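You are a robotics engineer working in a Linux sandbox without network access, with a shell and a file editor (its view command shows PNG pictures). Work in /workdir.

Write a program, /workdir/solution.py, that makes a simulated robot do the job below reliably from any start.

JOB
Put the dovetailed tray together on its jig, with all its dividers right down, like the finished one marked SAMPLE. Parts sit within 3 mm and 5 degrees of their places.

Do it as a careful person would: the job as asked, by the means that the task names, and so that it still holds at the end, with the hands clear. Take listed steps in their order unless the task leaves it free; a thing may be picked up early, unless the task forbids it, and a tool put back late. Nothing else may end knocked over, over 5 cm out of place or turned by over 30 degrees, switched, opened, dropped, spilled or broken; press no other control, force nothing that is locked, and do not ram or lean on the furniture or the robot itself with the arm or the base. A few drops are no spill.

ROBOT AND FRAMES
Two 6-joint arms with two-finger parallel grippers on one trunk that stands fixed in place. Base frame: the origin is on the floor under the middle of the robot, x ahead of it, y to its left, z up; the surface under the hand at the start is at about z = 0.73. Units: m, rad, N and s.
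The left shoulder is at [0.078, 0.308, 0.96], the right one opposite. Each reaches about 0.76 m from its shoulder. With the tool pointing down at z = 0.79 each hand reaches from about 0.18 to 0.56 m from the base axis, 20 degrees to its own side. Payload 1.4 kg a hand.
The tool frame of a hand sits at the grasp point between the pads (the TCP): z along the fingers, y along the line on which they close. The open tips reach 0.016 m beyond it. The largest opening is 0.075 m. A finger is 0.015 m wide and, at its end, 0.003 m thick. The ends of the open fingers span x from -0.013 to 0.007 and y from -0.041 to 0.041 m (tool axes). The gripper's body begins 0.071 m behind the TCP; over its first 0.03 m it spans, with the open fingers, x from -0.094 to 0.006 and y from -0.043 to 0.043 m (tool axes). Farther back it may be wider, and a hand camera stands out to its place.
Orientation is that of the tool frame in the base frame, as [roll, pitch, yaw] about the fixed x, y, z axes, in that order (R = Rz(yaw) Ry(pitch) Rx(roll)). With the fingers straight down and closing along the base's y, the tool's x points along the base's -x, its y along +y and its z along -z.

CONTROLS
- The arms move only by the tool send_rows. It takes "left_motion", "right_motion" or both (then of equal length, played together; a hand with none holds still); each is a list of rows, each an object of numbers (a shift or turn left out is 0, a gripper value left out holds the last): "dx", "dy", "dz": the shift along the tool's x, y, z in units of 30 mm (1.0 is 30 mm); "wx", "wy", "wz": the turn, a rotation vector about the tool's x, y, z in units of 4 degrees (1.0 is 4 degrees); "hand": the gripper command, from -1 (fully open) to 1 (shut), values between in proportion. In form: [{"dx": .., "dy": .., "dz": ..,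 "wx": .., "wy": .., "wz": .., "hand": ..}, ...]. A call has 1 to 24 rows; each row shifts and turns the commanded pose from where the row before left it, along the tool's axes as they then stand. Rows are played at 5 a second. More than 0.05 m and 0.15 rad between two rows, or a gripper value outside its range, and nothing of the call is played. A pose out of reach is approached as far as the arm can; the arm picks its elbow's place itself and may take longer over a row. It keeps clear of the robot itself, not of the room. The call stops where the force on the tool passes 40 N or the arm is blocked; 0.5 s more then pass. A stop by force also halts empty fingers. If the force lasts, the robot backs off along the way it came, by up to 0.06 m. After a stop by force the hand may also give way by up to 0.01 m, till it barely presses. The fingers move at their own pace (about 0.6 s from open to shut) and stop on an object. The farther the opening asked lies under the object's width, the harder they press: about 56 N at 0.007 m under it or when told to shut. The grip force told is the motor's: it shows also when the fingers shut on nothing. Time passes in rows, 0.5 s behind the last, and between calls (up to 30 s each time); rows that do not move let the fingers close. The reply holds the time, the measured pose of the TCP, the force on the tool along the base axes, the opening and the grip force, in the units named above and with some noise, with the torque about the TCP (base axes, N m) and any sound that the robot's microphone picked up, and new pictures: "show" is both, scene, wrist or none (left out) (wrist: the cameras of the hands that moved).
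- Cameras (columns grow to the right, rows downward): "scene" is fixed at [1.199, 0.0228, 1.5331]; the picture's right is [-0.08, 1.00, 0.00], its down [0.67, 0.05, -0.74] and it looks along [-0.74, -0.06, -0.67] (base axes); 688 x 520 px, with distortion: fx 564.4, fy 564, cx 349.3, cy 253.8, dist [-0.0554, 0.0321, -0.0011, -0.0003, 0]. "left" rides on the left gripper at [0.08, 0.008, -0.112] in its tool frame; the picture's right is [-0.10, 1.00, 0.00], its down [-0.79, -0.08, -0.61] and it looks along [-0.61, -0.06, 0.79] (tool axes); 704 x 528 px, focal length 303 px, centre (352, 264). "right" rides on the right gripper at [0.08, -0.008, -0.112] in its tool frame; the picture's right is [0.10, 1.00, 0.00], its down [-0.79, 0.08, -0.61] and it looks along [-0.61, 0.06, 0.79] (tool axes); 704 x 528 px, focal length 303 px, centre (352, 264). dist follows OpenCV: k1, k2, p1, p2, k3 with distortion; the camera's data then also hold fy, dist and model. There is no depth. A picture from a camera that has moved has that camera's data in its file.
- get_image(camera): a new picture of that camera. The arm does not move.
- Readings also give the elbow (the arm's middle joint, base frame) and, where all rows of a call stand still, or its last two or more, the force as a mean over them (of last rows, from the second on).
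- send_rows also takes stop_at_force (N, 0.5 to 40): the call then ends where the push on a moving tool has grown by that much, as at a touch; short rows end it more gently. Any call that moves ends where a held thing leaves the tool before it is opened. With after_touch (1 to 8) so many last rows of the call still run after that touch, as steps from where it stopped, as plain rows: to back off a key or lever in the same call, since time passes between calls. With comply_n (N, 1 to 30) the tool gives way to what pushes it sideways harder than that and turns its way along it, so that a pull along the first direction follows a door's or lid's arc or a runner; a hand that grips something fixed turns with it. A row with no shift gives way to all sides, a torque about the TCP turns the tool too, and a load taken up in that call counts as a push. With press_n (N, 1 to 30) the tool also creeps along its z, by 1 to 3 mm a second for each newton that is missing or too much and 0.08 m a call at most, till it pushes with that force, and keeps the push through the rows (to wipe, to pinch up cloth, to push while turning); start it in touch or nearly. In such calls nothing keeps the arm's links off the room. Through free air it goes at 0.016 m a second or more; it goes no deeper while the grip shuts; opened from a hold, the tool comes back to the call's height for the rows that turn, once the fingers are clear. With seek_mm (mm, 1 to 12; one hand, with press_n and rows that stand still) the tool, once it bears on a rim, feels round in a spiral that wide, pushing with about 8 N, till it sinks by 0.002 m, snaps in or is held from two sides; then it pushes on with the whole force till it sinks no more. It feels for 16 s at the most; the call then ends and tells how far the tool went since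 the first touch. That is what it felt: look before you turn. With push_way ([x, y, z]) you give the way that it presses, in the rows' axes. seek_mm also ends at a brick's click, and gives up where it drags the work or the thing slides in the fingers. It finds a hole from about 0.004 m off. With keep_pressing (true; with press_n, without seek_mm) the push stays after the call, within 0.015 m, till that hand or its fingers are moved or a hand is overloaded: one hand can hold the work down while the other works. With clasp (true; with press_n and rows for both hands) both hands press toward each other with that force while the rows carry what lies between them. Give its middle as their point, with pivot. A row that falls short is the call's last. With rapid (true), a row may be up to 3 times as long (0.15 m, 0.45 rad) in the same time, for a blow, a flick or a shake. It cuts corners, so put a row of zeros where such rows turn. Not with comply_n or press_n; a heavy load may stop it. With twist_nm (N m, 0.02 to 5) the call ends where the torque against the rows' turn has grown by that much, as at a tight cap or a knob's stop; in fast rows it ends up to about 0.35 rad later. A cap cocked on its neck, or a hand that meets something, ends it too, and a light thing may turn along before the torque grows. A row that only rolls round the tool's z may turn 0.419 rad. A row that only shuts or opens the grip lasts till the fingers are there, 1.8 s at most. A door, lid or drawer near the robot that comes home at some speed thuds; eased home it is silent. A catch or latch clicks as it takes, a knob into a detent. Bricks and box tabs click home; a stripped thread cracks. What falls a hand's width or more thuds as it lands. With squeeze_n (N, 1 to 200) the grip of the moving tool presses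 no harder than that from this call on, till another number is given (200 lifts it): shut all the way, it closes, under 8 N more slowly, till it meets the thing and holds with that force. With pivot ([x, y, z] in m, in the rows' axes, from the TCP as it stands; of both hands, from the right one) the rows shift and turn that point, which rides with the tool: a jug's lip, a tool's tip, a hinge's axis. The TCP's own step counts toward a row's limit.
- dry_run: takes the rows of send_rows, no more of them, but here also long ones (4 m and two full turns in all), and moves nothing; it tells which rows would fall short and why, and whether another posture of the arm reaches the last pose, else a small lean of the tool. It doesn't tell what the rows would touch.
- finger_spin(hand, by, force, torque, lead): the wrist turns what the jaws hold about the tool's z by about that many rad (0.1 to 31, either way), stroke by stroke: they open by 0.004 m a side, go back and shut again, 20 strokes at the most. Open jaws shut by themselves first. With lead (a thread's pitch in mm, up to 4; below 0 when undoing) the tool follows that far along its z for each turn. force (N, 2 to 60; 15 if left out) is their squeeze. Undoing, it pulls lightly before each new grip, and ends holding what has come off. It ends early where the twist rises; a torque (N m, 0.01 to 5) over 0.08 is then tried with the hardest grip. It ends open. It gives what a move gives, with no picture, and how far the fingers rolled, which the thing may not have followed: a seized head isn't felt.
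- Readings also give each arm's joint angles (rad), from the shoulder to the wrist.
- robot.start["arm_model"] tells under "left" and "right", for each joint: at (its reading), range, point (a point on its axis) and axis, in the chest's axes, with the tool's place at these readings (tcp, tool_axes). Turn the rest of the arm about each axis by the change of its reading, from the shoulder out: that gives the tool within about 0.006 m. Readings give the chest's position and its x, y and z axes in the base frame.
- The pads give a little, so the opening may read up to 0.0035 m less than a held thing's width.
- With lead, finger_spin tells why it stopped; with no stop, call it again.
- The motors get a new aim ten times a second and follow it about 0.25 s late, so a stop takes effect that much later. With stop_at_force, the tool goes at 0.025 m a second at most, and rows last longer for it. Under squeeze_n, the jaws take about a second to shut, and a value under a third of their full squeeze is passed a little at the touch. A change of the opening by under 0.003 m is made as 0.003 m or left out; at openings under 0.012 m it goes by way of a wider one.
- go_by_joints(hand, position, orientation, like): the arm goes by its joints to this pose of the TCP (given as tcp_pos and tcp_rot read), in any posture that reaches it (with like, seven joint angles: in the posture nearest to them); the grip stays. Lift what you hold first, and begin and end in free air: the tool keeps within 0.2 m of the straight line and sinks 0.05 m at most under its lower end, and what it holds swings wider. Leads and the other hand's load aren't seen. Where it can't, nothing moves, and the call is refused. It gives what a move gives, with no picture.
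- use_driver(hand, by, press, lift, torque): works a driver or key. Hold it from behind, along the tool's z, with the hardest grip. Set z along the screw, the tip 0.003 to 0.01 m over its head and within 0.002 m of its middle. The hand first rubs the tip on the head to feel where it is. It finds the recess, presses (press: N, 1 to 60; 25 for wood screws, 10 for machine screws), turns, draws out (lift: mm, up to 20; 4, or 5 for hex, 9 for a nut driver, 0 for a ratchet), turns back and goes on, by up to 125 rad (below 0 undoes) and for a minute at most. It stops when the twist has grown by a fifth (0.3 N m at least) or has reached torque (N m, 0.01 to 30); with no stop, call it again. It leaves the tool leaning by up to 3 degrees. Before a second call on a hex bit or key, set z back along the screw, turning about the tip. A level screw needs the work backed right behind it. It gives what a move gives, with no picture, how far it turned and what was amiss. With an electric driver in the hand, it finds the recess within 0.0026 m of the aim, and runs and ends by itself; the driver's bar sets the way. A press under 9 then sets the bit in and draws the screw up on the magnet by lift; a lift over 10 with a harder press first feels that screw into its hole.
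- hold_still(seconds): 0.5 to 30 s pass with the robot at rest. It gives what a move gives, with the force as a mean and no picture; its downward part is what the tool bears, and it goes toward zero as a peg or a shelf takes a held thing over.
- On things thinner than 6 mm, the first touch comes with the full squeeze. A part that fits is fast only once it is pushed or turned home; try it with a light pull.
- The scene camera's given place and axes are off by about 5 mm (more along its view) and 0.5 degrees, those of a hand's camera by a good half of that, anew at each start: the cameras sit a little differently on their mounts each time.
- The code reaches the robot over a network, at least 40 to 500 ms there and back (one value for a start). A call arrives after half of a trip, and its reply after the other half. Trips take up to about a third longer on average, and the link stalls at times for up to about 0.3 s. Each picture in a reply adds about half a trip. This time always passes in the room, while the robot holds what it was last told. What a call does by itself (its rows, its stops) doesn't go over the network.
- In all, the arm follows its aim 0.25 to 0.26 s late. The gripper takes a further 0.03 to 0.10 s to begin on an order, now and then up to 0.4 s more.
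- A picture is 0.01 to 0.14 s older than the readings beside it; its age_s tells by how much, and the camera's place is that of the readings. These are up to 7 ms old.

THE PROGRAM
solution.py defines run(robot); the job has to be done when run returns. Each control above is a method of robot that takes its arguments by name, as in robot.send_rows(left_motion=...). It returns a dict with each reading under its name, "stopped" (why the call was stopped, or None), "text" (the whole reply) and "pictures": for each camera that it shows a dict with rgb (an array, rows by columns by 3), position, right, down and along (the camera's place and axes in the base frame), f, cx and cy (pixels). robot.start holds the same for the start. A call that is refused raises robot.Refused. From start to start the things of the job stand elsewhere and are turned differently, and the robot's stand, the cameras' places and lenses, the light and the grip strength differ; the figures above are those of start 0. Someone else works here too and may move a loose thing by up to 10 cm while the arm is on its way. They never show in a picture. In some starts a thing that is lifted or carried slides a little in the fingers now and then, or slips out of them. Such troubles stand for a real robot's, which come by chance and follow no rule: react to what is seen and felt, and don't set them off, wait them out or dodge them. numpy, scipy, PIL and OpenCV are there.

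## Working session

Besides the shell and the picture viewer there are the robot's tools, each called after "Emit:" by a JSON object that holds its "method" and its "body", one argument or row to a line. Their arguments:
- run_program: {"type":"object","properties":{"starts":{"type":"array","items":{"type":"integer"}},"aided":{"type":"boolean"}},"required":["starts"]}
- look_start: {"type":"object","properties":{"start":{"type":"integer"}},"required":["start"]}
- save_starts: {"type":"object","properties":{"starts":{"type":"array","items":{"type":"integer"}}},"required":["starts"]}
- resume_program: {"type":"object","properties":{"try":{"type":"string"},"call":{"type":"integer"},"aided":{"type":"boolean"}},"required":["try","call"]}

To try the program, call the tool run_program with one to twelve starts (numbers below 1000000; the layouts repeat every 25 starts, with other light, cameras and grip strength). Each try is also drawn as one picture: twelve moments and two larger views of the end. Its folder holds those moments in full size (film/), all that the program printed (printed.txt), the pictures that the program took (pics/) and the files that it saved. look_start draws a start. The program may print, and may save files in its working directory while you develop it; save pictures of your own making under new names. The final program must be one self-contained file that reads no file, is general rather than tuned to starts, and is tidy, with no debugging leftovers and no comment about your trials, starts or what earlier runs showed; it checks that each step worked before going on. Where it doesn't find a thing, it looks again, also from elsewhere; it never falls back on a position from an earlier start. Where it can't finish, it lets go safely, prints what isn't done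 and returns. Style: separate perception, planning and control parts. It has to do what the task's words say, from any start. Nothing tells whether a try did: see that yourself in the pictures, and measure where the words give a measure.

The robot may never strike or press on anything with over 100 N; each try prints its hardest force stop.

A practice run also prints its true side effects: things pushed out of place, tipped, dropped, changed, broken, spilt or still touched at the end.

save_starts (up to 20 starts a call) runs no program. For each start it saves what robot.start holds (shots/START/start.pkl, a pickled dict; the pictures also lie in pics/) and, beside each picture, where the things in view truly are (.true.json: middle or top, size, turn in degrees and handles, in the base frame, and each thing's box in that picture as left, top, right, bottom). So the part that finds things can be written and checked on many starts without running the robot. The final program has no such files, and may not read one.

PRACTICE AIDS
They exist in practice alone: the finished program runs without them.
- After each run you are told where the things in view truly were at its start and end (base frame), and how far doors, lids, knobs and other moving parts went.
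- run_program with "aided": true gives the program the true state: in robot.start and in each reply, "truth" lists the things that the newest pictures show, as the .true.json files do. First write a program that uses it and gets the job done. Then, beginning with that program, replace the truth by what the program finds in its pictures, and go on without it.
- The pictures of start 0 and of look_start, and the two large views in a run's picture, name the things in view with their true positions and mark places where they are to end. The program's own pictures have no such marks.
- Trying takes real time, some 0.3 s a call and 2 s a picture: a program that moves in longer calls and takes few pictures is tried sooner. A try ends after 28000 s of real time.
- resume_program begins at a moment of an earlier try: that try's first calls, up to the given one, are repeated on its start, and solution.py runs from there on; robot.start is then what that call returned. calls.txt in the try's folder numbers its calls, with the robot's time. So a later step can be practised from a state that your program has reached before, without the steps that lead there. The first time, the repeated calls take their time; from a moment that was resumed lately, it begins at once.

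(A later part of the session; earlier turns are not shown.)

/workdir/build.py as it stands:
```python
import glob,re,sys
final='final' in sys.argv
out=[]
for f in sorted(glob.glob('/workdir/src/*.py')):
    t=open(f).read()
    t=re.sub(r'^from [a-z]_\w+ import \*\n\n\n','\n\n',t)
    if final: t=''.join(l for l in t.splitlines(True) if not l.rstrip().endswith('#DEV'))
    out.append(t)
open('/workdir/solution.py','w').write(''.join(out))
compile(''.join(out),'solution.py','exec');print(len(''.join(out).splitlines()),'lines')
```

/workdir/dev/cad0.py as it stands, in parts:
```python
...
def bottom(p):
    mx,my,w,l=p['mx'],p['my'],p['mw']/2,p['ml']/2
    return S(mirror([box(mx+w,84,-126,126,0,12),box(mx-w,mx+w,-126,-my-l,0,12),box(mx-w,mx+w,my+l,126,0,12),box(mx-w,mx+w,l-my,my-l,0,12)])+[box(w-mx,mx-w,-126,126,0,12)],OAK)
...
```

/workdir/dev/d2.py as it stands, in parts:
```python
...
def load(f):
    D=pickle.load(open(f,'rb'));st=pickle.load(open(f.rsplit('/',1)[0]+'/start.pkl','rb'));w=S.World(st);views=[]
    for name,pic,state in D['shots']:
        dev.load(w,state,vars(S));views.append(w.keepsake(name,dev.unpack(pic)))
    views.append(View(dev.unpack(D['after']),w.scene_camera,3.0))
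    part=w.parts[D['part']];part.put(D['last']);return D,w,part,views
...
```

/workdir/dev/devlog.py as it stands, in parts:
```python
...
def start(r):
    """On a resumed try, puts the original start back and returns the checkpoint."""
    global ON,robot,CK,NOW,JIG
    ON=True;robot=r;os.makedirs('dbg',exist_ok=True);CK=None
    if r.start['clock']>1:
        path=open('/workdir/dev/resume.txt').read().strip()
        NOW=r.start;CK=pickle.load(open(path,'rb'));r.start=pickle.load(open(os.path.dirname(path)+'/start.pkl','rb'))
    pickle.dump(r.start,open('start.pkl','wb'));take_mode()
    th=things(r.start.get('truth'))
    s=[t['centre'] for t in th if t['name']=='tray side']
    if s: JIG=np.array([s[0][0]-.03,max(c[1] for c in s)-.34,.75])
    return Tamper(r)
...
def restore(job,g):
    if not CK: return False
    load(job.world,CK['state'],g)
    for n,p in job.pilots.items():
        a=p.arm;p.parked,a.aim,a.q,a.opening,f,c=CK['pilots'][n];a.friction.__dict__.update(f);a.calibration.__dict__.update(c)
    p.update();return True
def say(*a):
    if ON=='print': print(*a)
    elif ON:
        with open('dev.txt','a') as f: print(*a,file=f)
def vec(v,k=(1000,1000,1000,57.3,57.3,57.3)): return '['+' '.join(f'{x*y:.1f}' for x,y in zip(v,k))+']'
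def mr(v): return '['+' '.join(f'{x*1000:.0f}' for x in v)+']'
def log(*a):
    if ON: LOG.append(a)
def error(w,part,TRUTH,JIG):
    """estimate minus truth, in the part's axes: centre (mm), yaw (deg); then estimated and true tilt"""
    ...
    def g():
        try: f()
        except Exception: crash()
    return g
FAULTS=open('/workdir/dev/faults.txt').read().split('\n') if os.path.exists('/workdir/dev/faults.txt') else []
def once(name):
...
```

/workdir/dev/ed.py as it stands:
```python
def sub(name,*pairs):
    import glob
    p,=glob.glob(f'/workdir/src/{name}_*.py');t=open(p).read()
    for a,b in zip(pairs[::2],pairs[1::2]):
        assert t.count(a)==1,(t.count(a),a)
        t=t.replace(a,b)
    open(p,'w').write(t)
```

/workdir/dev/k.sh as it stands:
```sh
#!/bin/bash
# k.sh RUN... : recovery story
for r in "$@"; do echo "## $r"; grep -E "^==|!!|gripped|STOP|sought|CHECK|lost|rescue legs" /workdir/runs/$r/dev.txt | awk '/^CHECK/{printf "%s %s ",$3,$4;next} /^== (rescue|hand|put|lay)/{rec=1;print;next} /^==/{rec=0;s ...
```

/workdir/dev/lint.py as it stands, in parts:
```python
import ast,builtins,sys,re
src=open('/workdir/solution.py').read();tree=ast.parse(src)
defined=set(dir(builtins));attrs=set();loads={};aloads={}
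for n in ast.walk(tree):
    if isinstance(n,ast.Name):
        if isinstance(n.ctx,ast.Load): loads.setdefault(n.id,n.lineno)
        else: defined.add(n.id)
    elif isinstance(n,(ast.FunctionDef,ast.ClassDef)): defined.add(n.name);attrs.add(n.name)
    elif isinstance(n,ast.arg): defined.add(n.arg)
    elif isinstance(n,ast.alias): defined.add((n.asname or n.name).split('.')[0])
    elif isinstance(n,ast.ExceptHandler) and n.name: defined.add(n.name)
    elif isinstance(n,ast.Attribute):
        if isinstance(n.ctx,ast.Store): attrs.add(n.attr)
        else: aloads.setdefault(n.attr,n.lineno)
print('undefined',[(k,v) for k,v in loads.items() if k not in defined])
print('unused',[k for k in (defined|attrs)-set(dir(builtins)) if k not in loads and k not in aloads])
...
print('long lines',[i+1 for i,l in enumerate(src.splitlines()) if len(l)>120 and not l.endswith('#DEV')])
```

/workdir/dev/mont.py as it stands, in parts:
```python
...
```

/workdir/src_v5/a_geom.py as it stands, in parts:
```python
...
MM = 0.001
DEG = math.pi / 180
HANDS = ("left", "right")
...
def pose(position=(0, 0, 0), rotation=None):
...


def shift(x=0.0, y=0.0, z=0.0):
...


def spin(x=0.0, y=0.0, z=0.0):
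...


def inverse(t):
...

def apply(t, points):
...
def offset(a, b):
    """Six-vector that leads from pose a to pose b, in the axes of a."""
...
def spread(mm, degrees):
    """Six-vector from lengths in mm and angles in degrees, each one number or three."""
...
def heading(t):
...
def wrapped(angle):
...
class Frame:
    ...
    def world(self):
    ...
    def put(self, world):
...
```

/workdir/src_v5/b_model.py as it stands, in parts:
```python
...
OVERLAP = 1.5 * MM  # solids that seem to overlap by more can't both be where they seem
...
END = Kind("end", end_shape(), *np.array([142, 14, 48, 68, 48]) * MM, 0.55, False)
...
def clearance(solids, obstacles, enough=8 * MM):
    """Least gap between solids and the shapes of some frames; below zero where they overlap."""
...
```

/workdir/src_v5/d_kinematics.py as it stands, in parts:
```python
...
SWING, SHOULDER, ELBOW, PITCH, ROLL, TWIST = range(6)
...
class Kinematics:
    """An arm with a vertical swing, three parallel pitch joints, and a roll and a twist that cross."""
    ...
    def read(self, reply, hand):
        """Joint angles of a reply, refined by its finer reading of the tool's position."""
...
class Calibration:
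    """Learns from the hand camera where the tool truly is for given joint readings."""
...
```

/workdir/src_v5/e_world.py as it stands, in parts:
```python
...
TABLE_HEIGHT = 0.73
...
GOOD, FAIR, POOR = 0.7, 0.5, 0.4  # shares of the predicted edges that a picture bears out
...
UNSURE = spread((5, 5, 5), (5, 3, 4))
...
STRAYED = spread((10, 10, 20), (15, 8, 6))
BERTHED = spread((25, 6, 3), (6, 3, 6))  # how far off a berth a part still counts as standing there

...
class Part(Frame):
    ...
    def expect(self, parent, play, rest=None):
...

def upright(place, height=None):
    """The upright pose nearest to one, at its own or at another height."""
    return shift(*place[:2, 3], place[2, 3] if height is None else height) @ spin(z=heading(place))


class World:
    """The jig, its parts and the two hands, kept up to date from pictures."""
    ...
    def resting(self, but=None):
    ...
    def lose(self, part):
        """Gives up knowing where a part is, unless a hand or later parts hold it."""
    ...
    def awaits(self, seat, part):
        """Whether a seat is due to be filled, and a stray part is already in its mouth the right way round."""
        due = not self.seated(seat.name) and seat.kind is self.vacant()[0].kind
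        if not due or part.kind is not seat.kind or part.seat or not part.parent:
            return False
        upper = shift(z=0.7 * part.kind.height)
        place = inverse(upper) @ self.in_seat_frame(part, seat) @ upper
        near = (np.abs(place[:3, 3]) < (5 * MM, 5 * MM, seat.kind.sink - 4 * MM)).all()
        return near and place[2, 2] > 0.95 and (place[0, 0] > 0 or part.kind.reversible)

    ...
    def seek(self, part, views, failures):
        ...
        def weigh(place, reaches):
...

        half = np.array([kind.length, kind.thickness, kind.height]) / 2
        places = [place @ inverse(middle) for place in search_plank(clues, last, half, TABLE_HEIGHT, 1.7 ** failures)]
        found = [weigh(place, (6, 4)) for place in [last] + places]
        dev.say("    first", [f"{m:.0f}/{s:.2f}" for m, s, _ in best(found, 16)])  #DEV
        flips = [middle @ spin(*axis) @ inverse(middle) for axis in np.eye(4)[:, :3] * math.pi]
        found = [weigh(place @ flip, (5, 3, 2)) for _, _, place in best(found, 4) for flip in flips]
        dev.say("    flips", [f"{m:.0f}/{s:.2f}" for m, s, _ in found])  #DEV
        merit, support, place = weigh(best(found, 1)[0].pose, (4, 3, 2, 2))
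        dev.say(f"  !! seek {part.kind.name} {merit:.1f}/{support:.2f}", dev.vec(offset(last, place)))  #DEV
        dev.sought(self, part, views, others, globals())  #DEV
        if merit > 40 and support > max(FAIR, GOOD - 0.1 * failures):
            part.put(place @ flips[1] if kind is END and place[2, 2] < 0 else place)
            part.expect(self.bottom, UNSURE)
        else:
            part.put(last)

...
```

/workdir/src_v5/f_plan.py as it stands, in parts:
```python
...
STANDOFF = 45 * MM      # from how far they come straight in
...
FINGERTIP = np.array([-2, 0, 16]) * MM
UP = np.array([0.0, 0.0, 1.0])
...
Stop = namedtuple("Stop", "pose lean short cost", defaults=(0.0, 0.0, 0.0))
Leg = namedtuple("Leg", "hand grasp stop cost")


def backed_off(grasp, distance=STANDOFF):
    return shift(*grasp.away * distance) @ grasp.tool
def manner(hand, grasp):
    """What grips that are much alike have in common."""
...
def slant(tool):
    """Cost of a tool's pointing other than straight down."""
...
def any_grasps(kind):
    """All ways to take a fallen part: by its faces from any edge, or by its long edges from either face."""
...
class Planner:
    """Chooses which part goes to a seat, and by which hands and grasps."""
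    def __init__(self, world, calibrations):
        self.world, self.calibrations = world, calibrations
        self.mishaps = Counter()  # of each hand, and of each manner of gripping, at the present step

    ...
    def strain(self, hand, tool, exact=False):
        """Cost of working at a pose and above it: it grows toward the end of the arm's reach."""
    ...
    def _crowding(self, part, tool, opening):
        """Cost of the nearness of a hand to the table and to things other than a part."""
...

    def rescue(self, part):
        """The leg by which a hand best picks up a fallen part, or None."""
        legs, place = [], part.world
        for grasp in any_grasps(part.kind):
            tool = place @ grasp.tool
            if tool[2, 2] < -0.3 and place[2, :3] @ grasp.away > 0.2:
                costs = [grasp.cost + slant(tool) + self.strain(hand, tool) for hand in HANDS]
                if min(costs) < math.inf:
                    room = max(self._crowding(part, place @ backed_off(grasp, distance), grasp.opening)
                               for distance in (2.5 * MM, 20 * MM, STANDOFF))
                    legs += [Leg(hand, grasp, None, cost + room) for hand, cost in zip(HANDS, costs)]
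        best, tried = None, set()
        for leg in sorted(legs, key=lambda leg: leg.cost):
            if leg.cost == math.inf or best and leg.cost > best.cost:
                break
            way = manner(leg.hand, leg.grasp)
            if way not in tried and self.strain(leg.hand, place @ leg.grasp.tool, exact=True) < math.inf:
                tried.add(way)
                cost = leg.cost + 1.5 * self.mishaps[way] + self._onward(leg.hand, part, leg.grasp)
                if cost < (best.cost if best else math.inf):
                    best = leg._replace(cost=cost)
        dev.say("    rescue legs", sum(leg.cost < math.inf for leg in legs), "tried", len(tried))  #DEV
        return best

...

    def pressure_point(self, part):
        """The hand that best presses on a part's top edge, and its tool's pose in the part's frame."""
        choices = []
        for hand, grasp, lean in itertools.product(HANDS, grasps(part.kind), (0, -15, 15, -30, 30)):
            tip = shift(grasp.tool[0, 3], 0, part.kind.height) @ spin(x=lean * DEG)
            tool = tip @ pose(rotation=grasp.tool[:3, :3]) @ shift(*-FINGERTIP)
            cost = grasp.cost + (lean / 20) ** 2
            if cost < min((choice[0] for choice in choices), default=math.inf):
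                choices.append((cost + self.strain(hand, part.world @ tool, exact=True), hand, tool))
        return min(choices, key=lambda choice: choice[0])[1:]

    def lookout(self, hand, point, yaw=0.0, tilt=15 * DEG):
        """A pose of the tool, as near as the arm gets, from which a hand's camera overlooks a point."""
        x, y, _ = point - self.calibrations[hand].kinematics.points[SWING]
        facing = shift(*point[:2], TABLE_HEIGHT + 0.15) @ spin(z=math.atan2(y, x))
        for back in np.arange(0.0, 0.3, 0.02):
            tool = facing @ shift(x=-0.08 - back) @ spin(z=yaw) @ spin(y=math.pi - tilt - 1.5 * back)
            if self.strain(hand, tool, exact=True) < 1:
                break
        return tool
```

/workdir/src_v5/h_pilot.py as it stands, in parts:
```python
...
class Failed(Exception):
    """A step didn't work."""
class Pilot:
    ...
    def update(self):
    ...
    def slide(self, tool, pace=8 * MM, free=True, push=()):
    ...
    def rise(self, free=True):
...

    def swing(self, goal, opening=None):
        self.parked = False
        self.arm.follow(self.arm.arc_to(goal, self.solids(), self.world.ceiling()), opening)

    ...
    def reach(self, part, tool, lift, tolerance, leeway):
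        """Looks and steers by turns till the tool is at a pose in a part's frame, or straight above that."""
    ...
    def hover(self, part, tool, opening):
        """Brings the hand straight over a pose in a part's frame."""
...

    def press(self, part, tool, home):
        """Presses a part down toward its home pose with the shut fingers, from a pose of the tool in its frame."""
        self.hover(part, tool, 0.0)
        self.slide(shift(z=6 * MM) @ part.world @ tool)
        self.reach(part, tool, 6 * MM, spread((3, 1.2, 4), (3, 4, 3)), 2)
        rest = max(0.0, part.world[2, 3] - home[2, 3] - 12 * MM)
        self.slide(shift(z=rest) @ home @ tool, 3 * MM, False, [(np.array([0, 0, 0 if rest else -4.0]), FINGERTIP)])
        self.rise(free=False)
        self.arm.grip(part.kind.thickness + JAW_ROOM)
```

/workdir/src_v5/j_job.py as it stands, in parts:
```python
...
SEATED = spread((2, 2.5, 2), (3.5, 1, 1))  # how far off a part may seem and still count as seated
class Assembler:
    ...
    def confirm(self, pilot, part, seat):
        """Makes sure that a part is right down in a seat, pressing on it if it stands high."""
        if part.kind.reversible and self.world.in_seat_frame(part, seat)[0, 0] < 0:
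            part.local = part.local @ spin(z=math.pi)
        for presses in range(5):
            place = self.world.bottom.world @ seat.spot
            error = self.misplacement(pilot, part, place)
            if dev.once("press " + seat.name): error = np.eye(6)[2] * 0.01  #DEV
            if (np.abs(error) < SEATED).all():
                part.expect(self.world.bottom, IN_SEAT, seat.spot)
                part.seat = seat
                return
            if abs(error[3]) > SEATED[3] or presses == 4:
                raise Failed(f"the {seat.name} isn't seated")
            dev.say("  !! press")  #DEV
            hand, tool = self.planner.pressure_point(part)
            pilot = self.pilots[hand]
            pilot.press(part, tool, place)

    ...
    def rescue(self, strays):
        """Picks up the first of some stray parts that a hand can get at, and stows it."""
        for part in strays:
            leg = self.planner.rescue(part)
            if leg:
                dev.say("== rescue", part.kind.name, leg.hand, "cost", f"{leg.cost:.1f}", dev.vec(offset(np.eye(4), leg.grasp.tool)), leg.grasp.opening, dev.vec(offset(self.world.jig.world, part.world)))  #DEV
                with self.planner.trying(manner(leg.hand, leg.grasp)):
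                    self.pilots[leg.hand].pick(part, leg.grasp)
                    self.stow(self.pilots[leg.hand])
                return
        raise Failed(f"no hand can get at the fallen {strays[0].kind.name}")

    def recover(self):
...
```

```bash
cd /workdir/dev; python - <<'E'
from ed import sub
sub('e','''        merit, support, place = weigh(best(found, 1)[0].pose, (4, 3, 2, 2))
''','''        leader = best(found, 1)[0]
        lead = leader.merit - max(other.merit for other in found if not same_way_round(kind, other.pose, leader.pose))
        merit, support, place = weigh(leader.pose, (4, 3, 2, 2))
''','''{merit:.1f}/{support:.2f}", dev.vec(offset(last, place)))  #DEV''','''{merit:.1f}/{support:.2f} lead {lead:.0f}", dev.vec(offset(last, place)))  #DEV''',
'''        if merit > 40 and support > max(FAIR, GOOD - 0.1 * failures):
''','''        if merit > 40 and support > max(FAIR, GOOD - 0.1 * failures) and (lead > 7 or failures > 1):
''','''def upright(place, height=None):''','''def same_way_round(kind, a, b):
    """Whether a part has its top and its grooves to the same sides in two poses, as far as it shows a difference."""
    return (kind is END or a[:3, 2] @ b[:3, 2] > 0) and (kind.reversible or a[:3, 1] @ b[:3, 1] > 0)


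def upright(place, height=None):''',
'''near and place[2, 2] > 0.95 and''','''near and place[2, 2] > math.cos(COCKED) and''',
'''BERTHED = spread(''','''COCKED = 6 * DEG  # from this tilt on, a part in a seat is taken out instead of being pressed
BERTHED = spread(''')
sub('f','''    def rescue(self, part):
        """The leg by which a hand best picks up a fallen part, or None."""
        legs, place = [], part.world
        for grasp in any_grasps(part.kind):
            tool = place @ grasp.tool
            if tool[2, 2] < -0.3 and place[2, :3] @ grasp.away > 0.2:
                costs = [grasp.cost + slant(tool) + self.strain(hand, tool) for hand in HANDS]
                if min(costs) < math.inf:
                    room = max(self._crowding(part, place @ backed_off(grasp, distance), grasp.opening)
                               for distance in (2.5 * MM, 20 * MM, STANDOFF))
                    legs += [Leg(hand, grasp, None, cost + room) for hand, cost in zip(HANDS, costs)]
        best, tried = None, set()
        for leg in sorted(legs, key=lambda leg: leg.cost):
            if leg.cost == math.inf or best and leg.cost > best.cost:
                break
            way = manner(leg.hand, leg.grasp)
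            if way not in tried and self.strain(leg.hand, place @ leg.grasp.tool, exact=True) < math.inf:
''','''    def _openings(self, part, place, offers):
        """The legs, among some grasps, for which a hand has the reach and the room at a part in a pose."""
        for grasp in offers:
            tool = place @ grasp.tool
            if tool[2, 2] < -0.3 and place[2, :3] @ grasp.away > 0.2:
                costs, room = [grasp.cost + slant(tool) + self.strain(hand, tool) for hand in HANDS], 0.0
                for distance in (2.5 * MM, 20 * MM, STANDOFF):
                    if min(costs) + room < math.inf:
                        room = max(room, self._crowding(part, place @ backed_off(grasp, distance), grasp.opening))
                legs = [Leg(hand, grasp, None, cost + room) for hand, cost in zip(HANDS, costs)]
                yield from (leg for leg in legs if leg.cost < math.inf)

    def rescue(self, part):
        """The leg by which a hand best picks up a fallen part, or None."""
        best, tried = None, set()
        for leg in sorted(self._openings(part, part.world, any_grasps(part.kind)), key=lambda leg: leg.cost):
            if best and leg.cost > best.cost:
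                break
            way = manner(leg.hand, leg.grasp)
            if way not in tried and self.strain(leg.hand, part.world @ leg.grasp.tool, exact=True) < math.inf:
''','''        dev.say("    rescue legs", sum(leg.cost < math.inf for leg in legs), "tried", len(tried))  #DEV
''','''        dev.say("    rescue legs tried", len(tried))  #DEV
''','''    def pressure_point(self, part):''','''    def _touch(self, part, way):
        """The cost, the hand and the tool's pose for drawing a part some way with shut fingers on its upper face."""
        kind, place, choices = part.kind, part.world, []
        axis, half = (1, kind.thickness / 2) if abs(place[2, 1]) > abs(place[2, 2]) else (2, kind.height / 2)
        middle = apply(place, (0, 0, kind.height / 2)) + place[:3, axis] * math.copysign(half, place[2, axis])
        for hand, share, yaw, tilt in itertools.product(HANDS, (0, -0.25, 0.25), (0, -45, 45), (0, 15, 30)):
            point = middle + place[:3, 0] * share * kind.length
            tool = self._facing(hand, point) @ spin(z=yaw * DEG) @ spin(y=math.pi - tilt * DEG) @ shift(*-FINGERTIP)
            cost = 6 * abs(share) + (yaw / 90) ** 2 + (tilt / 40) ** 2
            for at in (tool, shift(*way) @ tool):
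                if cost < min((choice[0] for choice in choices), default=math.inf):
                    cost += self.strain(hand, at, exact=True) + self._crowding(part, at, 0.0)
            choices.append((cost, hand, tool))
        return min(choices, key=lambda choice: choice[0])

    def tow(self, part):
        """The best way to draw a fallen part to where the fingers have room round it, or None."""
        place, others = shift(z=OVERLAP) @ part.world, self.world.resting(but=part)
        offers, tows = [grasp for grasp in any_grasps(part.kind) if grasp.cost < 2], []
        touching = min(0.0, clearance([(part.shape, place)], others)) - 0.5 * MM
        for bearing in range(0, 360, 45):
            for distance in np.arange(1, 13) * 5 * MM:
                way = spin(z=heading(place) % math.pi + bearing * DEG)[:3, 0] * distance
                if clearance([(part.shape, shift(*way) @ place)], others) < touching:
                    break
                if round(distance / MM) % 20 == 0:
                    freed = any(self._openings(part, shift(*way) @ part.world, offers))
                    cost = 2 * self.mishaps[bearing] + (distance / 0.02 if freed else 8 - distance / 0.06)
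                    tows.append((cost, bearing, way))
                    if freed:
                        break
        for _, bearing, way in sorted(tows, key=lambda tow: tow[0]):
            cost, hand, tool = self._touch(part, way)
            if cost < math.inf:
                return Tow(hand, inverse(part.world) @ tool, way, bearing)
        return None

    def pressure_point(self, part):''','''    def lookout(self, hand, point, yaw=0.0, tilt=15 * DEG):
        """A pose of the tool, as near as the arm gets, from which a hand's camera overlooks a point."""
        x, y, _ = point - self.calibrations[hand].kinematics.points[SWING]
        facing = shift(*point[:2], TABLE_HEIGHT + 0.15) @ spin(z=math.atan2(y, x))
''','''    def _facing(self, hand, point):
        """The upright pose at a point that faces away from a hand's shoulder."""
        x, y, _ = point - self.calibrations[hand].kinematics.points[SWING]
        return shift(*point) @ spin(z=math.atan2(y, x))

    def lookout(self, hand, point, yaw=0.0, tilt=15 * DEG):
        """A pose of the tool, as near as the arm gets, from which a hand's camera overlooks a point."""
        facing = self._facing(hand, np.r_[point[:2], TABLE_HEIGHT + 0.15])
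''','''Leg = namedtuple("Leg", "hand grasp stop cost")
''','''Leg = namedtuple("Leg", "hand grasp stop cost")
# The pose of a shut hand's tool in a part's frame, the shift that it draws the part by, and its bearing to the part.
Tow = namedtuple("Tow", "hand tool way bearing")
''','''# of each hand, and of each manner of gripping, at the present step''','''# of each hand, and of each manner of gripping or towing, at the present step''')
sub('h','''    def press(self, part, tool, home):
        """Presses a part down toward its home pose with the shut fingers, from a pose of the tool in its frame."""
        self.hover(part, tool, 0.0)
        self.slide(shift(z=6 * MM) @ part.world @ tool)
        self.reach(part, tool, 6 * MM, spread((3, 1.2, 4), (3, 4, 3)), 2)
''','''    def poise(self, part, tool):
        """Brings the shut fingers just above a pose of the tool in a part's frame."""
        self.hover(part, tool, 0.0)
        self.slide(shift(z=6 * MM) @ part.world @ tool)
        self.reach(part, tool, 6 * MM, spread((3, 1.2, 4), (3, 4, 3)), 2)

    def tow(self, part, tool, way):
        """Draws a part some way by bearing on it with the shut fingers; it then has to be looked for."""
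        self.poise(part, tool)
        for share in (0, 1):
            part.put(shift(*way * share) @ part.world)
            self.slide(part.world @ tool, 3 * MM, False, [(-4 * UP, FINGERTIP)])
        self.world.lose(part)
        self.rise(free=False)

    def press(self, part, tool, home):
        """Presses a part down toward its home pose with the shut fingers."""
        self.poise(part, tool)
''','''[(np.array([0, 0, 0 if rest else -4.0]), FINGERTIP)])''','''[] if rest else [(-4 * UP, FINGERTIP)])''',
'''    def swing(self, goal, opening=None):''','''    def stand_back(self, part):
        """Steps out of an upright part's plane, toward the shoulder, so that the camera sees its face."""
        normal = part.world[:3, 1] * (1, 1, 0)
        way = normal * math.copysign(50 * MM, normal @ (self.arm.kinematics.points[SWING] - part.world[:3, 3]))
        self.swing(self.arm.calibration.inverse(shift(*way) @ self.arm.tool))

    def swing(self, goal, opening=None):''')
sub('j','''            place = self.world.bottom.world @ seat.spot
''','''            place = self.world.bottom.world @ seat.spot
            pilot.stand_back(part)
''','''            if abs(error[3]) > SEATED[3] or presses == 4:''','''            if abs(error[3]) > SEATED[3] or abs(error[4]) > COCKED or presses == 4:''',
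'''        """Picks up the first of some stray parts that a hand can get at, and stows it."""''','''        """Picks up the first of some stray parts that a hand can get at and stows it, or else draws one free."""''',
'''                return
        raise Failed(f"no hand can get''','''                return
        for part in strays:
            tow = self.planner.tow(part)
            if tow:
                dev.say("== rescue by tow", part.kind.name, tow.hand, tow.bearing, dev.mr(tow.way), dev.vec(offset(self.world.jig.world, part.world)))  #DEV
                self.planner.mishaps[tow.bearing] += 1
                self.pilots[tow.hand].tow(part, tow.tool, tow.way)
                return
        raise Failed(f"no hand can get''')
E
cd ..; python build.py; python dev/lint.py
cat > dev/t1.py <<'E'
from d2 import *
dev.ON=False
for r in sys.argv[1:]:
    st=pickle.load(open(f'/workdir/runs/{r}/start.pkl','rb'));f=sorted(glob.glob(f'/workdir/runs/{r}/dbg/seek*.pk'))[-1];D=pickle.load(open(f,'rb'))
    w=S.World(st);dev.load(w,D['state'],vars(S));p=w.parts[D['part']];p.expect(w.bottom,UNSURE);P=Planner(w,{h:Calibration(Kinematics(st,h)) for h in HANDS})
    print(r,f[-6:],p.kind.name,dev.vec(offset(w.jig.world,p.world@shift(z=p.kind.height/2))))
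    t=time.time();print('  rescue',P.rescue(p) is not None,f'{time.time()-t:.0f}s')
    for i in range(3):
        t=time.time();T=P.tow(p);print('  tow',T and (T.hand,T.bearing,dev.mr(T.way),dev.vec(offset(np.eye(4),T.tool))),f'{time.time()-t:.0f}s')
        if T: P.mishaps[T.bearing]+=1
E
cd dev; python t1.py 023_start606 023_start607 023_start615 023_start617 023_start619
```

```text
2432 lines
undefined []
unused ['_']
foreign attrs ['COARSE', 'ENDS', 'HOVER', 'NOISE', 'PRIOR', 'RIPPLE', 'T']
long lines []
023_start606 169.pk short divider [3.9 -183.2 32.1 0.1 101.4 -148.7]
  rescue False 1s
  tow ('right', 225, '[14 14 0]', '[5.6 -16.1 27.6 -112.0 -31.9 -0.7]') 2s
  tow ('right', 270, '[0 20 0]', '[5.6 -16.1 27.6 -112.0 -31.9 -0.7]') 2s
  tow ('right', 315, '[-14 14 0]', '[5.6 -16.1 27.6 -112.0 -31.9 -0.7]') 2s
023_start607 186.pk short divider [12.6 -255.1 32.0 0.0 99.7 -149.8]
  rescue False 1s
  tow ('right', 0, '[40 0 0]', '[6.1 -16.8 25.7 -111.9 -9.3 15.0]') 2s
  tow ('right', 180, '[-40 -0 0]', '[6.1 -16.8 25.7 -111.9 -9.3 15.0]') 2s
  tow ('right', 0, '[40 0 0]', '[6.1 -16.8 25.7 -111.9 -9.3 15.0]') 2s
023_start615 078.pk end [-130.8 -1.4 -13.2 71.1 -68.9 -67.3]
  rescue False 1s
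  tow ('left', 0, '[-2 60 0]', '[-4.4 22.0 27.9 55.8 -109.8 101.0]') 10s
  tow ('left', 45, '[-43 41 0]', '[-4.4 22.0 27.9 55.8 -109.8 101.0]') 9s
  tow ('left', 90, '[-60 -2 0]', '[-4.4 22.0 27.9 55.8 -109.8 101.0]') 10s
023_start617 159.pk short divider [10.1 -138.0 22.3 67.9 -2.4 -3.3]
  rescue False 1s
  tow ('right', 180, '[60 -4 0]', '[-8.9 13.5 28.4 -51.4 137.9 -82.1]') 1s
  tow ('right', 180, '[60 -4 0]', '[-8.9 13.5 28.4 -51.4 137.9 -82.1]') 1s
  tow ('right', 180, '[60 -4 0]', '[-8.9 13.5 28.4 -51.4 137.9 -82.1]') 1s
023_start619 141.pk short divider [3.4 -183.2 32.0 69.1 0.0 0.2]
  rescue False 1s
  tow ('right', 225, '[14 14 0]', '[-5.6 16.1 27.5 41.6 -146.4 95.1]') 2s
  tow ('right', 270, '[0 20 0]', '[-5.6 16.1 27.5 41.6 -146.4 95.1]') 2s
  tow ('right', 315, '[-14 14 0]', '[-5.6 16.1 27.5 41.6 -146.4 95.1]') 2s
```

```bash
cd /workdir/dev; python - <<'E'
from ed import sub
sub('f','''grasp.cost < 2], []
        touching = min(0.0, clearance([(part.shape, place)], others)) - 0.5 * MM
        for bearing in range(0, 360, 45):
            for distance in np.arange(1, 13) * 5 * MM:
                way = spin(z=heading(place) % math.pi + bearing * DEG)[:3, 0] * distance
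                if clearance([(part.shape, shift(*way) @ place)], others) < touching:
                    break
                if round(distance / MM) % 20 == 0:
                    freed = any(self._openings(part, shift(*way) @ part.world, offers))
                    cost = 2 * self.mishaps[bearing] + (distance / 0.02 if freed else 8 - distance / 0.06)
                    tows.append((cost, bearing, way))
                    if freed:
                        break
''','''grasp.cost < 3], []
        for bearing in range(0, 360, 45):
            for mm in range(5, 81, 5):
                way = spin(z=wrapped(2 * heading(place)) / 2 + bearing * DEG)[:3, 0] * mm * MM
                if clearance([(part.shape, shift(*way) @ place)], others) < -OVERLAP:
                    break
                if mm % 20 == 0:
                    costs = [leg.cost + mm / 30 for leg in self._openings(part, shift(*way) @ part.world, offers)]
                    tows.append((2 * self.mishaps[bearing] + min(costs, default=10 - mm / 30), bearing, way))
                    if costs:
                        break
''')
E
cd ..; python build.py;cd dev; python t1.py 023_start606 023_start607 023_start615 023_start617 023_start619; for r in 606 607 615 617 619; do echo $r; grep -n -B12 -m1 "no hand can" ../runs/023_start$r/dev.txt | grep -E "CHECK|pic .* t=|seek" | cut -c1-80 | head -3; grep CHECK ../runs/023_start$r/dev.txt | tail -1; done; head -30 ../runs/023_start615/calls.txt | tail -4
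```

```text
2430 lines
023_start606 169.pk short divider [3.9 -183.2 32.1 0.1 101.4 -148.7]
  rescue False 1s
  tow ('right', 180, '[-40 0 0]', '[5.6 -16.1 27.6 -112.0 -31.9 -0.7]') 7s
  tow ('right', 135, '[-14 14 0]', '[5.6 -16.1 27.6 -112.0 -31.9 -0.7]') 6s
  tow ('right', 45, '[14 14 0]', '[5.6 -16.1 27.6 -112.0 -31.9 -0.7]') 6s
023_start607 186.pk short divider [12.6 -255.1 32.0 0.0 99.7 -149.8]
  rescue False 1s
  tow ('right', 90, '[-0 20 0]', '[6.1 -16.8 25.7 -111.9 -9.3 15.0]') 6s
  tow ('right', 135, '[-14 14 0]', '[6.1 -16.8 25.7 -111.9 -9.3 15.0]') 6s
  tow ('right', 45, '[14 14 0]', '[6.1 -16.8 25.7 -111.9 -9.3 15.0]') 7s
023_start615 078.pk end [-130.8 -1.4 -13.2 71.1 -68.9 -67.3]
  rescue False 1s
  tow ('left', 270, '[-20 -1 0]', '[-4.4 22.0 27.9 55.8 -109.8 101.0]') 8s
  tow ('left', 225, '[-14 14 0]', '[-4.4 22.0 27.9 55.8 -109.8 101.0]') 8s
  tow ('left', 315, '[-14 -14 0]', '[-4.4 22.0 27.9 55.8 -109.8 101.0]') 8s
023_start617 159.pk short divider [10.1 -138.0 22.3 67.9 -2.4 -3.3]
  rescue False 1s
  tow ('right', 0, '[80 -6 0]', '[-8.9 13.5 28.4 -51.4 137.9 -82.1]') 2s
  tow ('right', 0, '[80 -6 0]', '[-8.9 13.5 28.4 -51.4 137.9 -82.1]') 2s
  tow ('right', 0, '[80 -6 0]', '[-8.9 13.5 28.4 -51.4 137.9 -82.1]') 2s
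023_start619 141.pk short divider [3.4 -183.2 32.0 69.1 0.0 0.2]
  rescue False 1s
  tow ('right', 180, '[-40 0 0]', '[-5.6 16.1 27.5 41.6 -146.4 95.1]') 7s
  tow ('right', 135, '[-14 14 0]', '[-5.6 16.1 27.5 41.6 -146.4 95.1]') 7s
  tow ('right', 45, '[14 14 0]', '[-5.6 16.1 27.5 41.6 -146.4 95.1]') 7s
606
736-  pic 171 t=817 0.83/1405 surprise [-0.4 -0.4 0.2 -0.0 -0.0 -0.0]
CHECKPOINT 7 t=751.8 real=1166
607
795-  pic 188 t=1087 0.81/1496 surprise [0.8 -0.3 -0.1 0.0 0.1 0.0]
CHECKPOINT 8 t=1004.0 real=1498
615
219-  pic 53 t=332 0.82/1219 surprise [0.2 0.5 -0.6 -0.0 0.0 0.0]
224-  pic 54 t=336 0.81/1104 surprise [-0.5 1.8 -0.1 0.1 -0.1 -0.0]
CHECKPOINT 2 t=198.8 real=274
617
667-  pic 161 t=835 0.84/1405 surprise [1.1 -1.1 -0.2 -0.1 0.0 0.0]
CHECKPOINT 7 t=762.7 real=1159
619
599-  pic 143 t=651 0.86/1439 surprise [-0.3 -0.3 0.5 -0.0 -0.0 0.0]
CHECKPOINT 7 t=591.0 real=972
27 56.3 s get_image
28 56.9 s get_image
29 58.4 s hold_still
30 58.8 s get_image
```

```bash
cd /workdir/dev; python - <<'E'
s=open('devlog.py').read()
s=s.replace("path=open('/workdir/dev/resume.txt').read().strip()","path=min((l.split() for l in open('/workdir/dev/resume.txt')),key=lambda l:abs(float(l[0])-r.start['clock']))[1]")
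s=s.replace("    p.update();return True","""    p.update()
    if 'recover' in FAULTS:
        fill=job.fill
        def first(seat):
            job.fill=fill
            for p in job.pilots.values(): p.parked=True
            raise g['Failed']('resumed')
        job.fill=first
    return True""")
open('devlog.py','w').write(s)
import re
out=[]
for r in (606,607,615,617,619):
    d=f'/workdir/runs/023_start{r}';ck,t=re.findall(r'CHECKPOINT (\d+) t=([\d.]+)',open(d+'/dev.txt').read())[-1]
    c=[l.split() for l in open(d+'/calls.txt') if 'go_by' in l and float(l.split()[1])>float(t)]
    print(r,ck,[(x[0],x[1]) for x in c[:6]]);out.append(f'{c[1][1]} {d}/ck_{ck}.pkl')
open('resume.txt','w').write('\n'.join(out)+'\n')
open('faults.txt','w').write('* recover\n* stop right end\n* stop short divider 3\n')
E
rm -rf modes; ./k.sh 023_start615 | head -20 | cut -c1-100
```

```text
606 7 [('518', '770.7'), ('526', '783.5'), ('544', '830.6'), ('546', '832.5'), ('558', '857.9'), ('560', '859.9')]
607 8 [('557', '1040.2'), ('565', '1054.6'), ('578', '1092.9'), ('584', '1104.3'), ('591', '1118.6'), ('597', '1130.0')]
615 2 [('154', '278.3'), ('162', '294.2'), ('182', '350.1'), ('184', '352.6'), ('205', '414.6'), ('207', '417.1')]
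617 7 [('468', '786.3'), ('476', '800.3'), ('494', '848.3'), ('496', '850.6'), ('508', '876.3'), ('510', '878.5')]
619 7 [('422', '606.7'), ('430', '619.9'), ('448', '664.0'), ('450', '665.9'), ('462', '689.9'), ('464', '691.8')]
## 023_start615
t=31.2 real=35 == set down left cost 1.1
== far side left cost 1.2
t=152.8 real=203 == near side left cost 0.0
t=198.8 real=274 == set down right cost 1.7
== right end right cost 0.0
STOPPED 0 23 dev drop
  !! trouble dev drop
  !! seek end 167.7/0.88 [39.3 -1.3 -99.7 12.6 -127.0 -121.7]
  pic 51 sought ERR [0.4 -0.2 -0.1 -0.1 91.9 90.0]
    rescue legs 0 tried 0
  !! trouble no hand can get at the fallen end
  !! seek end 159.8/0.88 [1.9 -2.9 44.1 -3.0 -177.6 -4.8]
  pic 60 sought ERR [0.4 -0.0 -0.2 -0.2 91.7 90.0]
    rescue legs 0 tried 0
  !! trouble no hand can get at the fallen end
    rescue legs 0 tried 0
  !! trouble no hand can get at the fallen end
    rescue legs 0 tried 0
  !! trouble no hand can get at the fallen end
```

Emit:
{"method": "resume_program", "body": {
  "try": "023_start606",
  "call": 526,
  "aided": true
}}

```text
start 606: the program ran to its end; ended at 3121 s after 923 calls; force stops 0; side effects: none; picture: runs/025_start606/film.png
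truly, at the start (base frame, m): tray side middle [0.51, 0.395, 0.78], turned 0.0 degrees; tray side middle [0.51, 0.345, 0.78], turned 0.0 degrees; tray end middle [0.48, -0.261, 0.784], turned -90.0 degrees; tray end middle [0.48, -0.306, 0.784], turned -90.0 degrees; long divider middle [0.51, 0.299, 0.78], turned 0.0 degrees; long divider middle [0.51, 0.255, 0.78], turned 0.0 degrees; short divider middle [0.48, -0.113, 0.78], turned 0.0 degrees; short divider middle [0.48, -0.149, 0.78], turned 0.0 degrees; short divider middle [0.48, -0.185, 0.78], turned 0.0 degrees; short divider middle [0.48, -0.221, 0.78], turned 0.0 degrees
truly, at the end (base frame, m): tray side middle [0.408, 0.055, 0.782], turned -90.0 degrees; tray side middle [0.551, 0.056, 0.782], turned 90.0 degrees; tray end middle [0.479, -0.049, 0.786], turned 90.0 degrees; tray end middle [0.479, 0.16, 0.786], turned -90.0 degrees; long divider middle [0.458, 0.055, 0.782], turned -90.0 degrees; long divider middle [0.501, 0.056, 0.782], turned -90.0 degrees; short divider middle [0.458, -0.126, 0.777], turned 0.0 degrees; short divider middle [0.482, -0.149, 0.78], turned 0.0 degrees; short divider middle [0.48, 0.115, 0.782], turned 0.0 degrees; short divider middle [0.48, -0.221, 0.78], turned 0.0 degrees; tray bottom middle [0.48, 0.055, 0.756], turned -90.0 degrees
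Trouble: resumed
Trouble: the parts don't stay where they are put
Trouble: the parts don't stay where they are put
Trouble: the fingers missed the part
Trouble: the fingers missed the part
Trouble: the fingers missed the part
Trouble: the fingers missed the part
Trouble: the fingers missed the part
Trouble: the fingers missed the part
Trouble: the fingers missed the part
Trouble: the fingers missed the part
Trouble: the fingers missed the part
Not done: short divider 2, short divider 3, short divider 4
```

Emit:
{"method": "resume_program", "body": {
  "try": "023_start615",
  "call": 162,
  "aided": true
}}

```text
start 615: the program ran to its end; ended at 2575 s after 655 calls; force stops 0; side effects: none; picture: runs/026_start615/film.png
truly, at the start (base frame, m): tray side middle [0.51, 0.345, 0.78], turned 0.0 degrees; tray side middle [0.51, 0.295, 0.78], turned 0.0 degrees; tray end middle [0.48, -0.311, 0.784], turned -90.0 degrees; tray end middle [0.48, -0.356, 0.784], turned -90.0 degrees; long divider middle [0.51, 0.249, 0.78], turned 0.0 degrees; long divider middle [0.51, 0.205, 0.78], turned 0.0 degrees; short divider middle [0.48, -0.163, 0.78], turned 0.0 degrees; short divider middle [0.48, -0.199, 0.78], turned 0.0 degrees; short divider middle [0.48, -0.235, 0.78], turned 0.0 degrees; short divider middle [0.48, -0.271, 0.78], turned 0.0 degrees
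truly, at the end (base frame, m): tray side middle [0.409, 0.006, 0.782], turned -90.0 degrees; tray side middle [0.551, 0.006, 0.782], turned 90.0 degrees; tray end middle [0.349, 0.004, 0.737], turned -178.0 degrees; tray end middle [0.48, -0.356, 0.784], turned -90.0 degrees; long divider middle [0.51, 0.249, 0.78], turned 0.0 degrees; long divider middle [0.51, 0.205, 0.78], turned 0.0 degrees; short divider middle [0.48, -0.163, 0.78], turned 0.0 degrees; short divider middle [0.48, -0.199, 0.78], turned 0.0 degrees; short divider middle [0.48, -0.235, 0.78], turned 0.0 degrees; short divider middle [0.48, -0.271, 0.78], turned 0.0 degrees
Trouble: resumed
Trouble: a part is lost
Trouble: a part is lost
Trouble: a part is lost
Trouble: a part is lost
Trouble: a part is lost
Trouble: a part is lost
Trouble: a part is lost
Trouble: a part is lost
Trouble: a part is lost
Trouble: a part is lost
Trouble: a part is lost
Not done: right end, left end, far long divider, near long divider, short divider 1, short divider 2, short divider 3, short divider 4
```

```bash
cd /workdir; dev/k.sh 025_start606 | head -32 | cut -c1-130; dev/k.sh 026_start615 | head -16 | cut -c1-130; grep -A16 -m1 "rescue by tow" runs/025_start606/dev.txt | cut -c1-150
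```

```text
## 025_start606
t=0.0 real=1052   !! trouble resumed
  !! seek short divider 141.0/0.93 lead 39 [3.9 3.4 15.0 69.6 -0.1 0.0]
  pic 5 sought ERR [-0.0 -0.1 0.3 -0.0 69.6 68.0]
    rescue legs tried 0
== rescue by tow short divider right 180 [-40 0 0] [4.0 -164.6 25.0 69.6 -0.1 0.0]
  !! seek short divider 117.6/0.95 lead 32 [39.6 -0.3 -0.2 0.1 1.8 -179.9]
  pic 11 sought ERR [-0.3 0.3 0.1 -0.0 69.6 69.0]
    rescue legs tried 0
== rescue by tow short divider right 135 [-14 14 0] [2.9 -163.7 25.3 -0.3 -102.0 148.2]
  !! seek short divider 136.6/0.94 lead 37 [-14.3 5.0 13.2 -0.4 0.9 179.8]
  pic 18 sought ERR [0.4 -0.4 0.2 0.0 70.4 69.0]
    rescue legs tried 0
== rescue by tow short divider right 45 [14 14 0] [2.9 -164.2 24.9 69.0 -0.2 0.1]
  !! seek short divider 165.6/0.94 lead 38 [-14.0 -4.7 13.2 1.6 -0.2 0.2]
  pic 25 sought ERR [0.3 0.3 0.5 0.0 71.3 71.0]
    rescue legs tried 0
== rescue by tow short divider right 0 [40 -0 0] [2.8 -163.6 25.4 70.5 -0.1 -0.0]
  !! seek short divider 161.2/0.92 lead 44 [-39.6 0.1 -0.0 0.2 0.7 -179.9]
  pic 33 sought ERR [0.5 -0.3 0.5 -0.0 71.5 71.0]
    rescue legs tried 0
== rescue by tow short divider right 90 [-0 20 0] [3.1 -163.8 25.4 0.1 104.0 -146.4]
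  !! seek short divider 158.4/0.93 lead 36 [-0.0 6.4 19.0 -0.3 0.5 -179.7]
  pic 40 sought ERR [0.4 0.4 0.5 -0.0 71.2 71.0]
    rescue legs tried 0
== rescue by tow short divider right 180 [-40 -0 0] [2.8 -163.7 25.4 70.7 -0.0 0.4]
  !! seek short divider 124.2/0.94 lead 32 [39.9 -0.7 -0.7 -1.8 -0.0 -0.0]
  pic 47 sought ERR [-0.1 -0.3 0.2 -0.0 69.9 69.0]
    rescue legs tried 0
== rescue by tow short divider right 135 [-14 14 0] [2.5 -163.8 25.4 69.1 -0.2 -0.3]
  !! seek short divider 133.1/0.94 lead 36 [14.4 -5.6 12.8 0.7 0.2 -0.0]
  pic 54 sought ERR [-0.1 -0.5 0.2 0.1 70.6 70.0]
## 026_start615
t=0.0 real=346   !! trouble resumed
  !! seek end -2.1/0.28 lead 1 [15.4 -0.1 47.3 -20.9 -4.2 -25.3]
  pic 6 sought ERR [35.6 -39.0 29.7 -24.1 21.1 0.0]
  !! seek end -6.2/0.52 lead 5 [-263.5 -144.5 91.6 -89.3 -1.8 -2.1]
  pic 9 sought ERR [-259.5 -81.2 -165.7 -0.2 89.4 0.0]
  !! seek end -12.1/0.40 lead 0 [-419.8 -43.5 50.1 -115.1 114.4 -23.2]
  pic 12 sought ERR [86.3 377.2 -163.1 0.3 157.2 0.0]
  !! trouble a part is lost
  !! seek end 13.2/0.39 lead 6 [18.2 16.2 94.4 39.7 167.9 -30.7]
  pic 15 sought ERR [-38.7 -38.6 -31.7 -25.1 159.3 0.0]
  !! seek end -14.1/0.45 lead 6 [-321.0 -167.9 27.9 90.8 -4.5 -0.1]
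  pic 18 sought ERR [-310.0 22.9 252.8 -2.9 90.9 0.0]
  !! seek end 20.2/0.45 lead 11 [-362.7 -170.3 41.0 174.6 10.6 30.7]
  pic 21 sought ERR [-360.4 174.6 -112.0 7.6 159.9 0.0]
  !! seek end 9.4/0.42 lead 5 [0.9 5.4 46.6 -19.9 -4.8 -26.4]
== rescue by tow short divider right 180 [-40 0 0] [4.0 -164.6 25.0 69.6 -0.1 0.0]
  follow right n=12 miss [0 2 -8 4 8 1] F [-11.6, -5.5, -1.6] mid [-1 -2 1 -3 1 1] half [8 27 14 13 9 13]
  pic 6 t=834 0.90/1720 surprise [2.2 0.0 0.1 -0.0 0.0 -0.0] part 0.84/115 [-0.1 0.2 0.1 -1.1 0.1 -0.1] ERR [-0.3 0.4 0.4 0.0 68.5 68.0]
    aligned [1.2 -1.5 -0.5 -0.5 -0.7 0.0]
  follow right n=6 miss [-3 -3 8 -8 -1 3] F [-0.9, -1.6, 1.9] mid [1 -1 -2 0 2 -0] half [9 27 13 12 9 13]
  pic 7 t=836 0.87/1602 surprise [0.3 -0.2 0.2 -0.0 -0.0 -0.0] part 0.75/102 [-0.1 0.1 0.0 -1.1 -0.1 0.1] ERR [-0.3 0.4 0.4 -0.1 68.5 68.0]
    err [0.0 -1.2 0.2 -0.1 0.0 0.1]
    step [0.0 0.0 0.0 0.0 -7.6 2.4] got [0.0 -0.5 0.0 0.0 -3.0 2.4] urge [0 0 0 0 0 0] mid [1 -1 -2 0 0 -1] half [9 27 13 12 10 13]
    err [0.0 -0.7 0.1 -0.1 0.0 0.1]
  pic 8 t=838 0.86/1600 surprise [0.1 0.0 0.2 -0.0 0.0 0.0] part 0.75/102 [-0.1 0.1 0.0 -1.2 0.1 -0.0] ERR [-0.3 0.4 0.4 0.0 68.4 68.0]
    aligned [0.2 -0.8 0.8 -0.4 -0.1 0.5]
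  follow right n=2 miss [-2 15 -3 -6 -1 -2] F [-5.1, -2.8, 6.4] mid [1 -1 -2 0 0 -1] half [9 27 13 12 10 13]
  follow right n=14 miss [-2 6 4 -102 5 1] F [11.6, 3.9, -1.2] mid [1 -1 -2 0 0 -1] half [9 27 13 12 10 13]
  follow right n=13 miss [-1 -6 4 -3 1 -0] F [0.2, 1.0, -3.3] mid [1 -1 -2 0 0 -1] half [9 27 13 12 10 13]
  follow right n=15 miss [6 -3 -1 -1 5 2] F [4.8, -2.1, 0.2] mid [-3 0 -2 1 -3 -2] half [10 26 13 12 11 14]
  follow left n=21 miss [1 5 -10 8 1 6] F [-8.7, 10.4, -2.4] mid [-4 -1 1 -3 -0 -2] half [8 24 13 12 10 11]
  pic 9 t=856 0.80/1103 surprise [0.1 0.2 -0.3 0.2 0.1 0.1]
```

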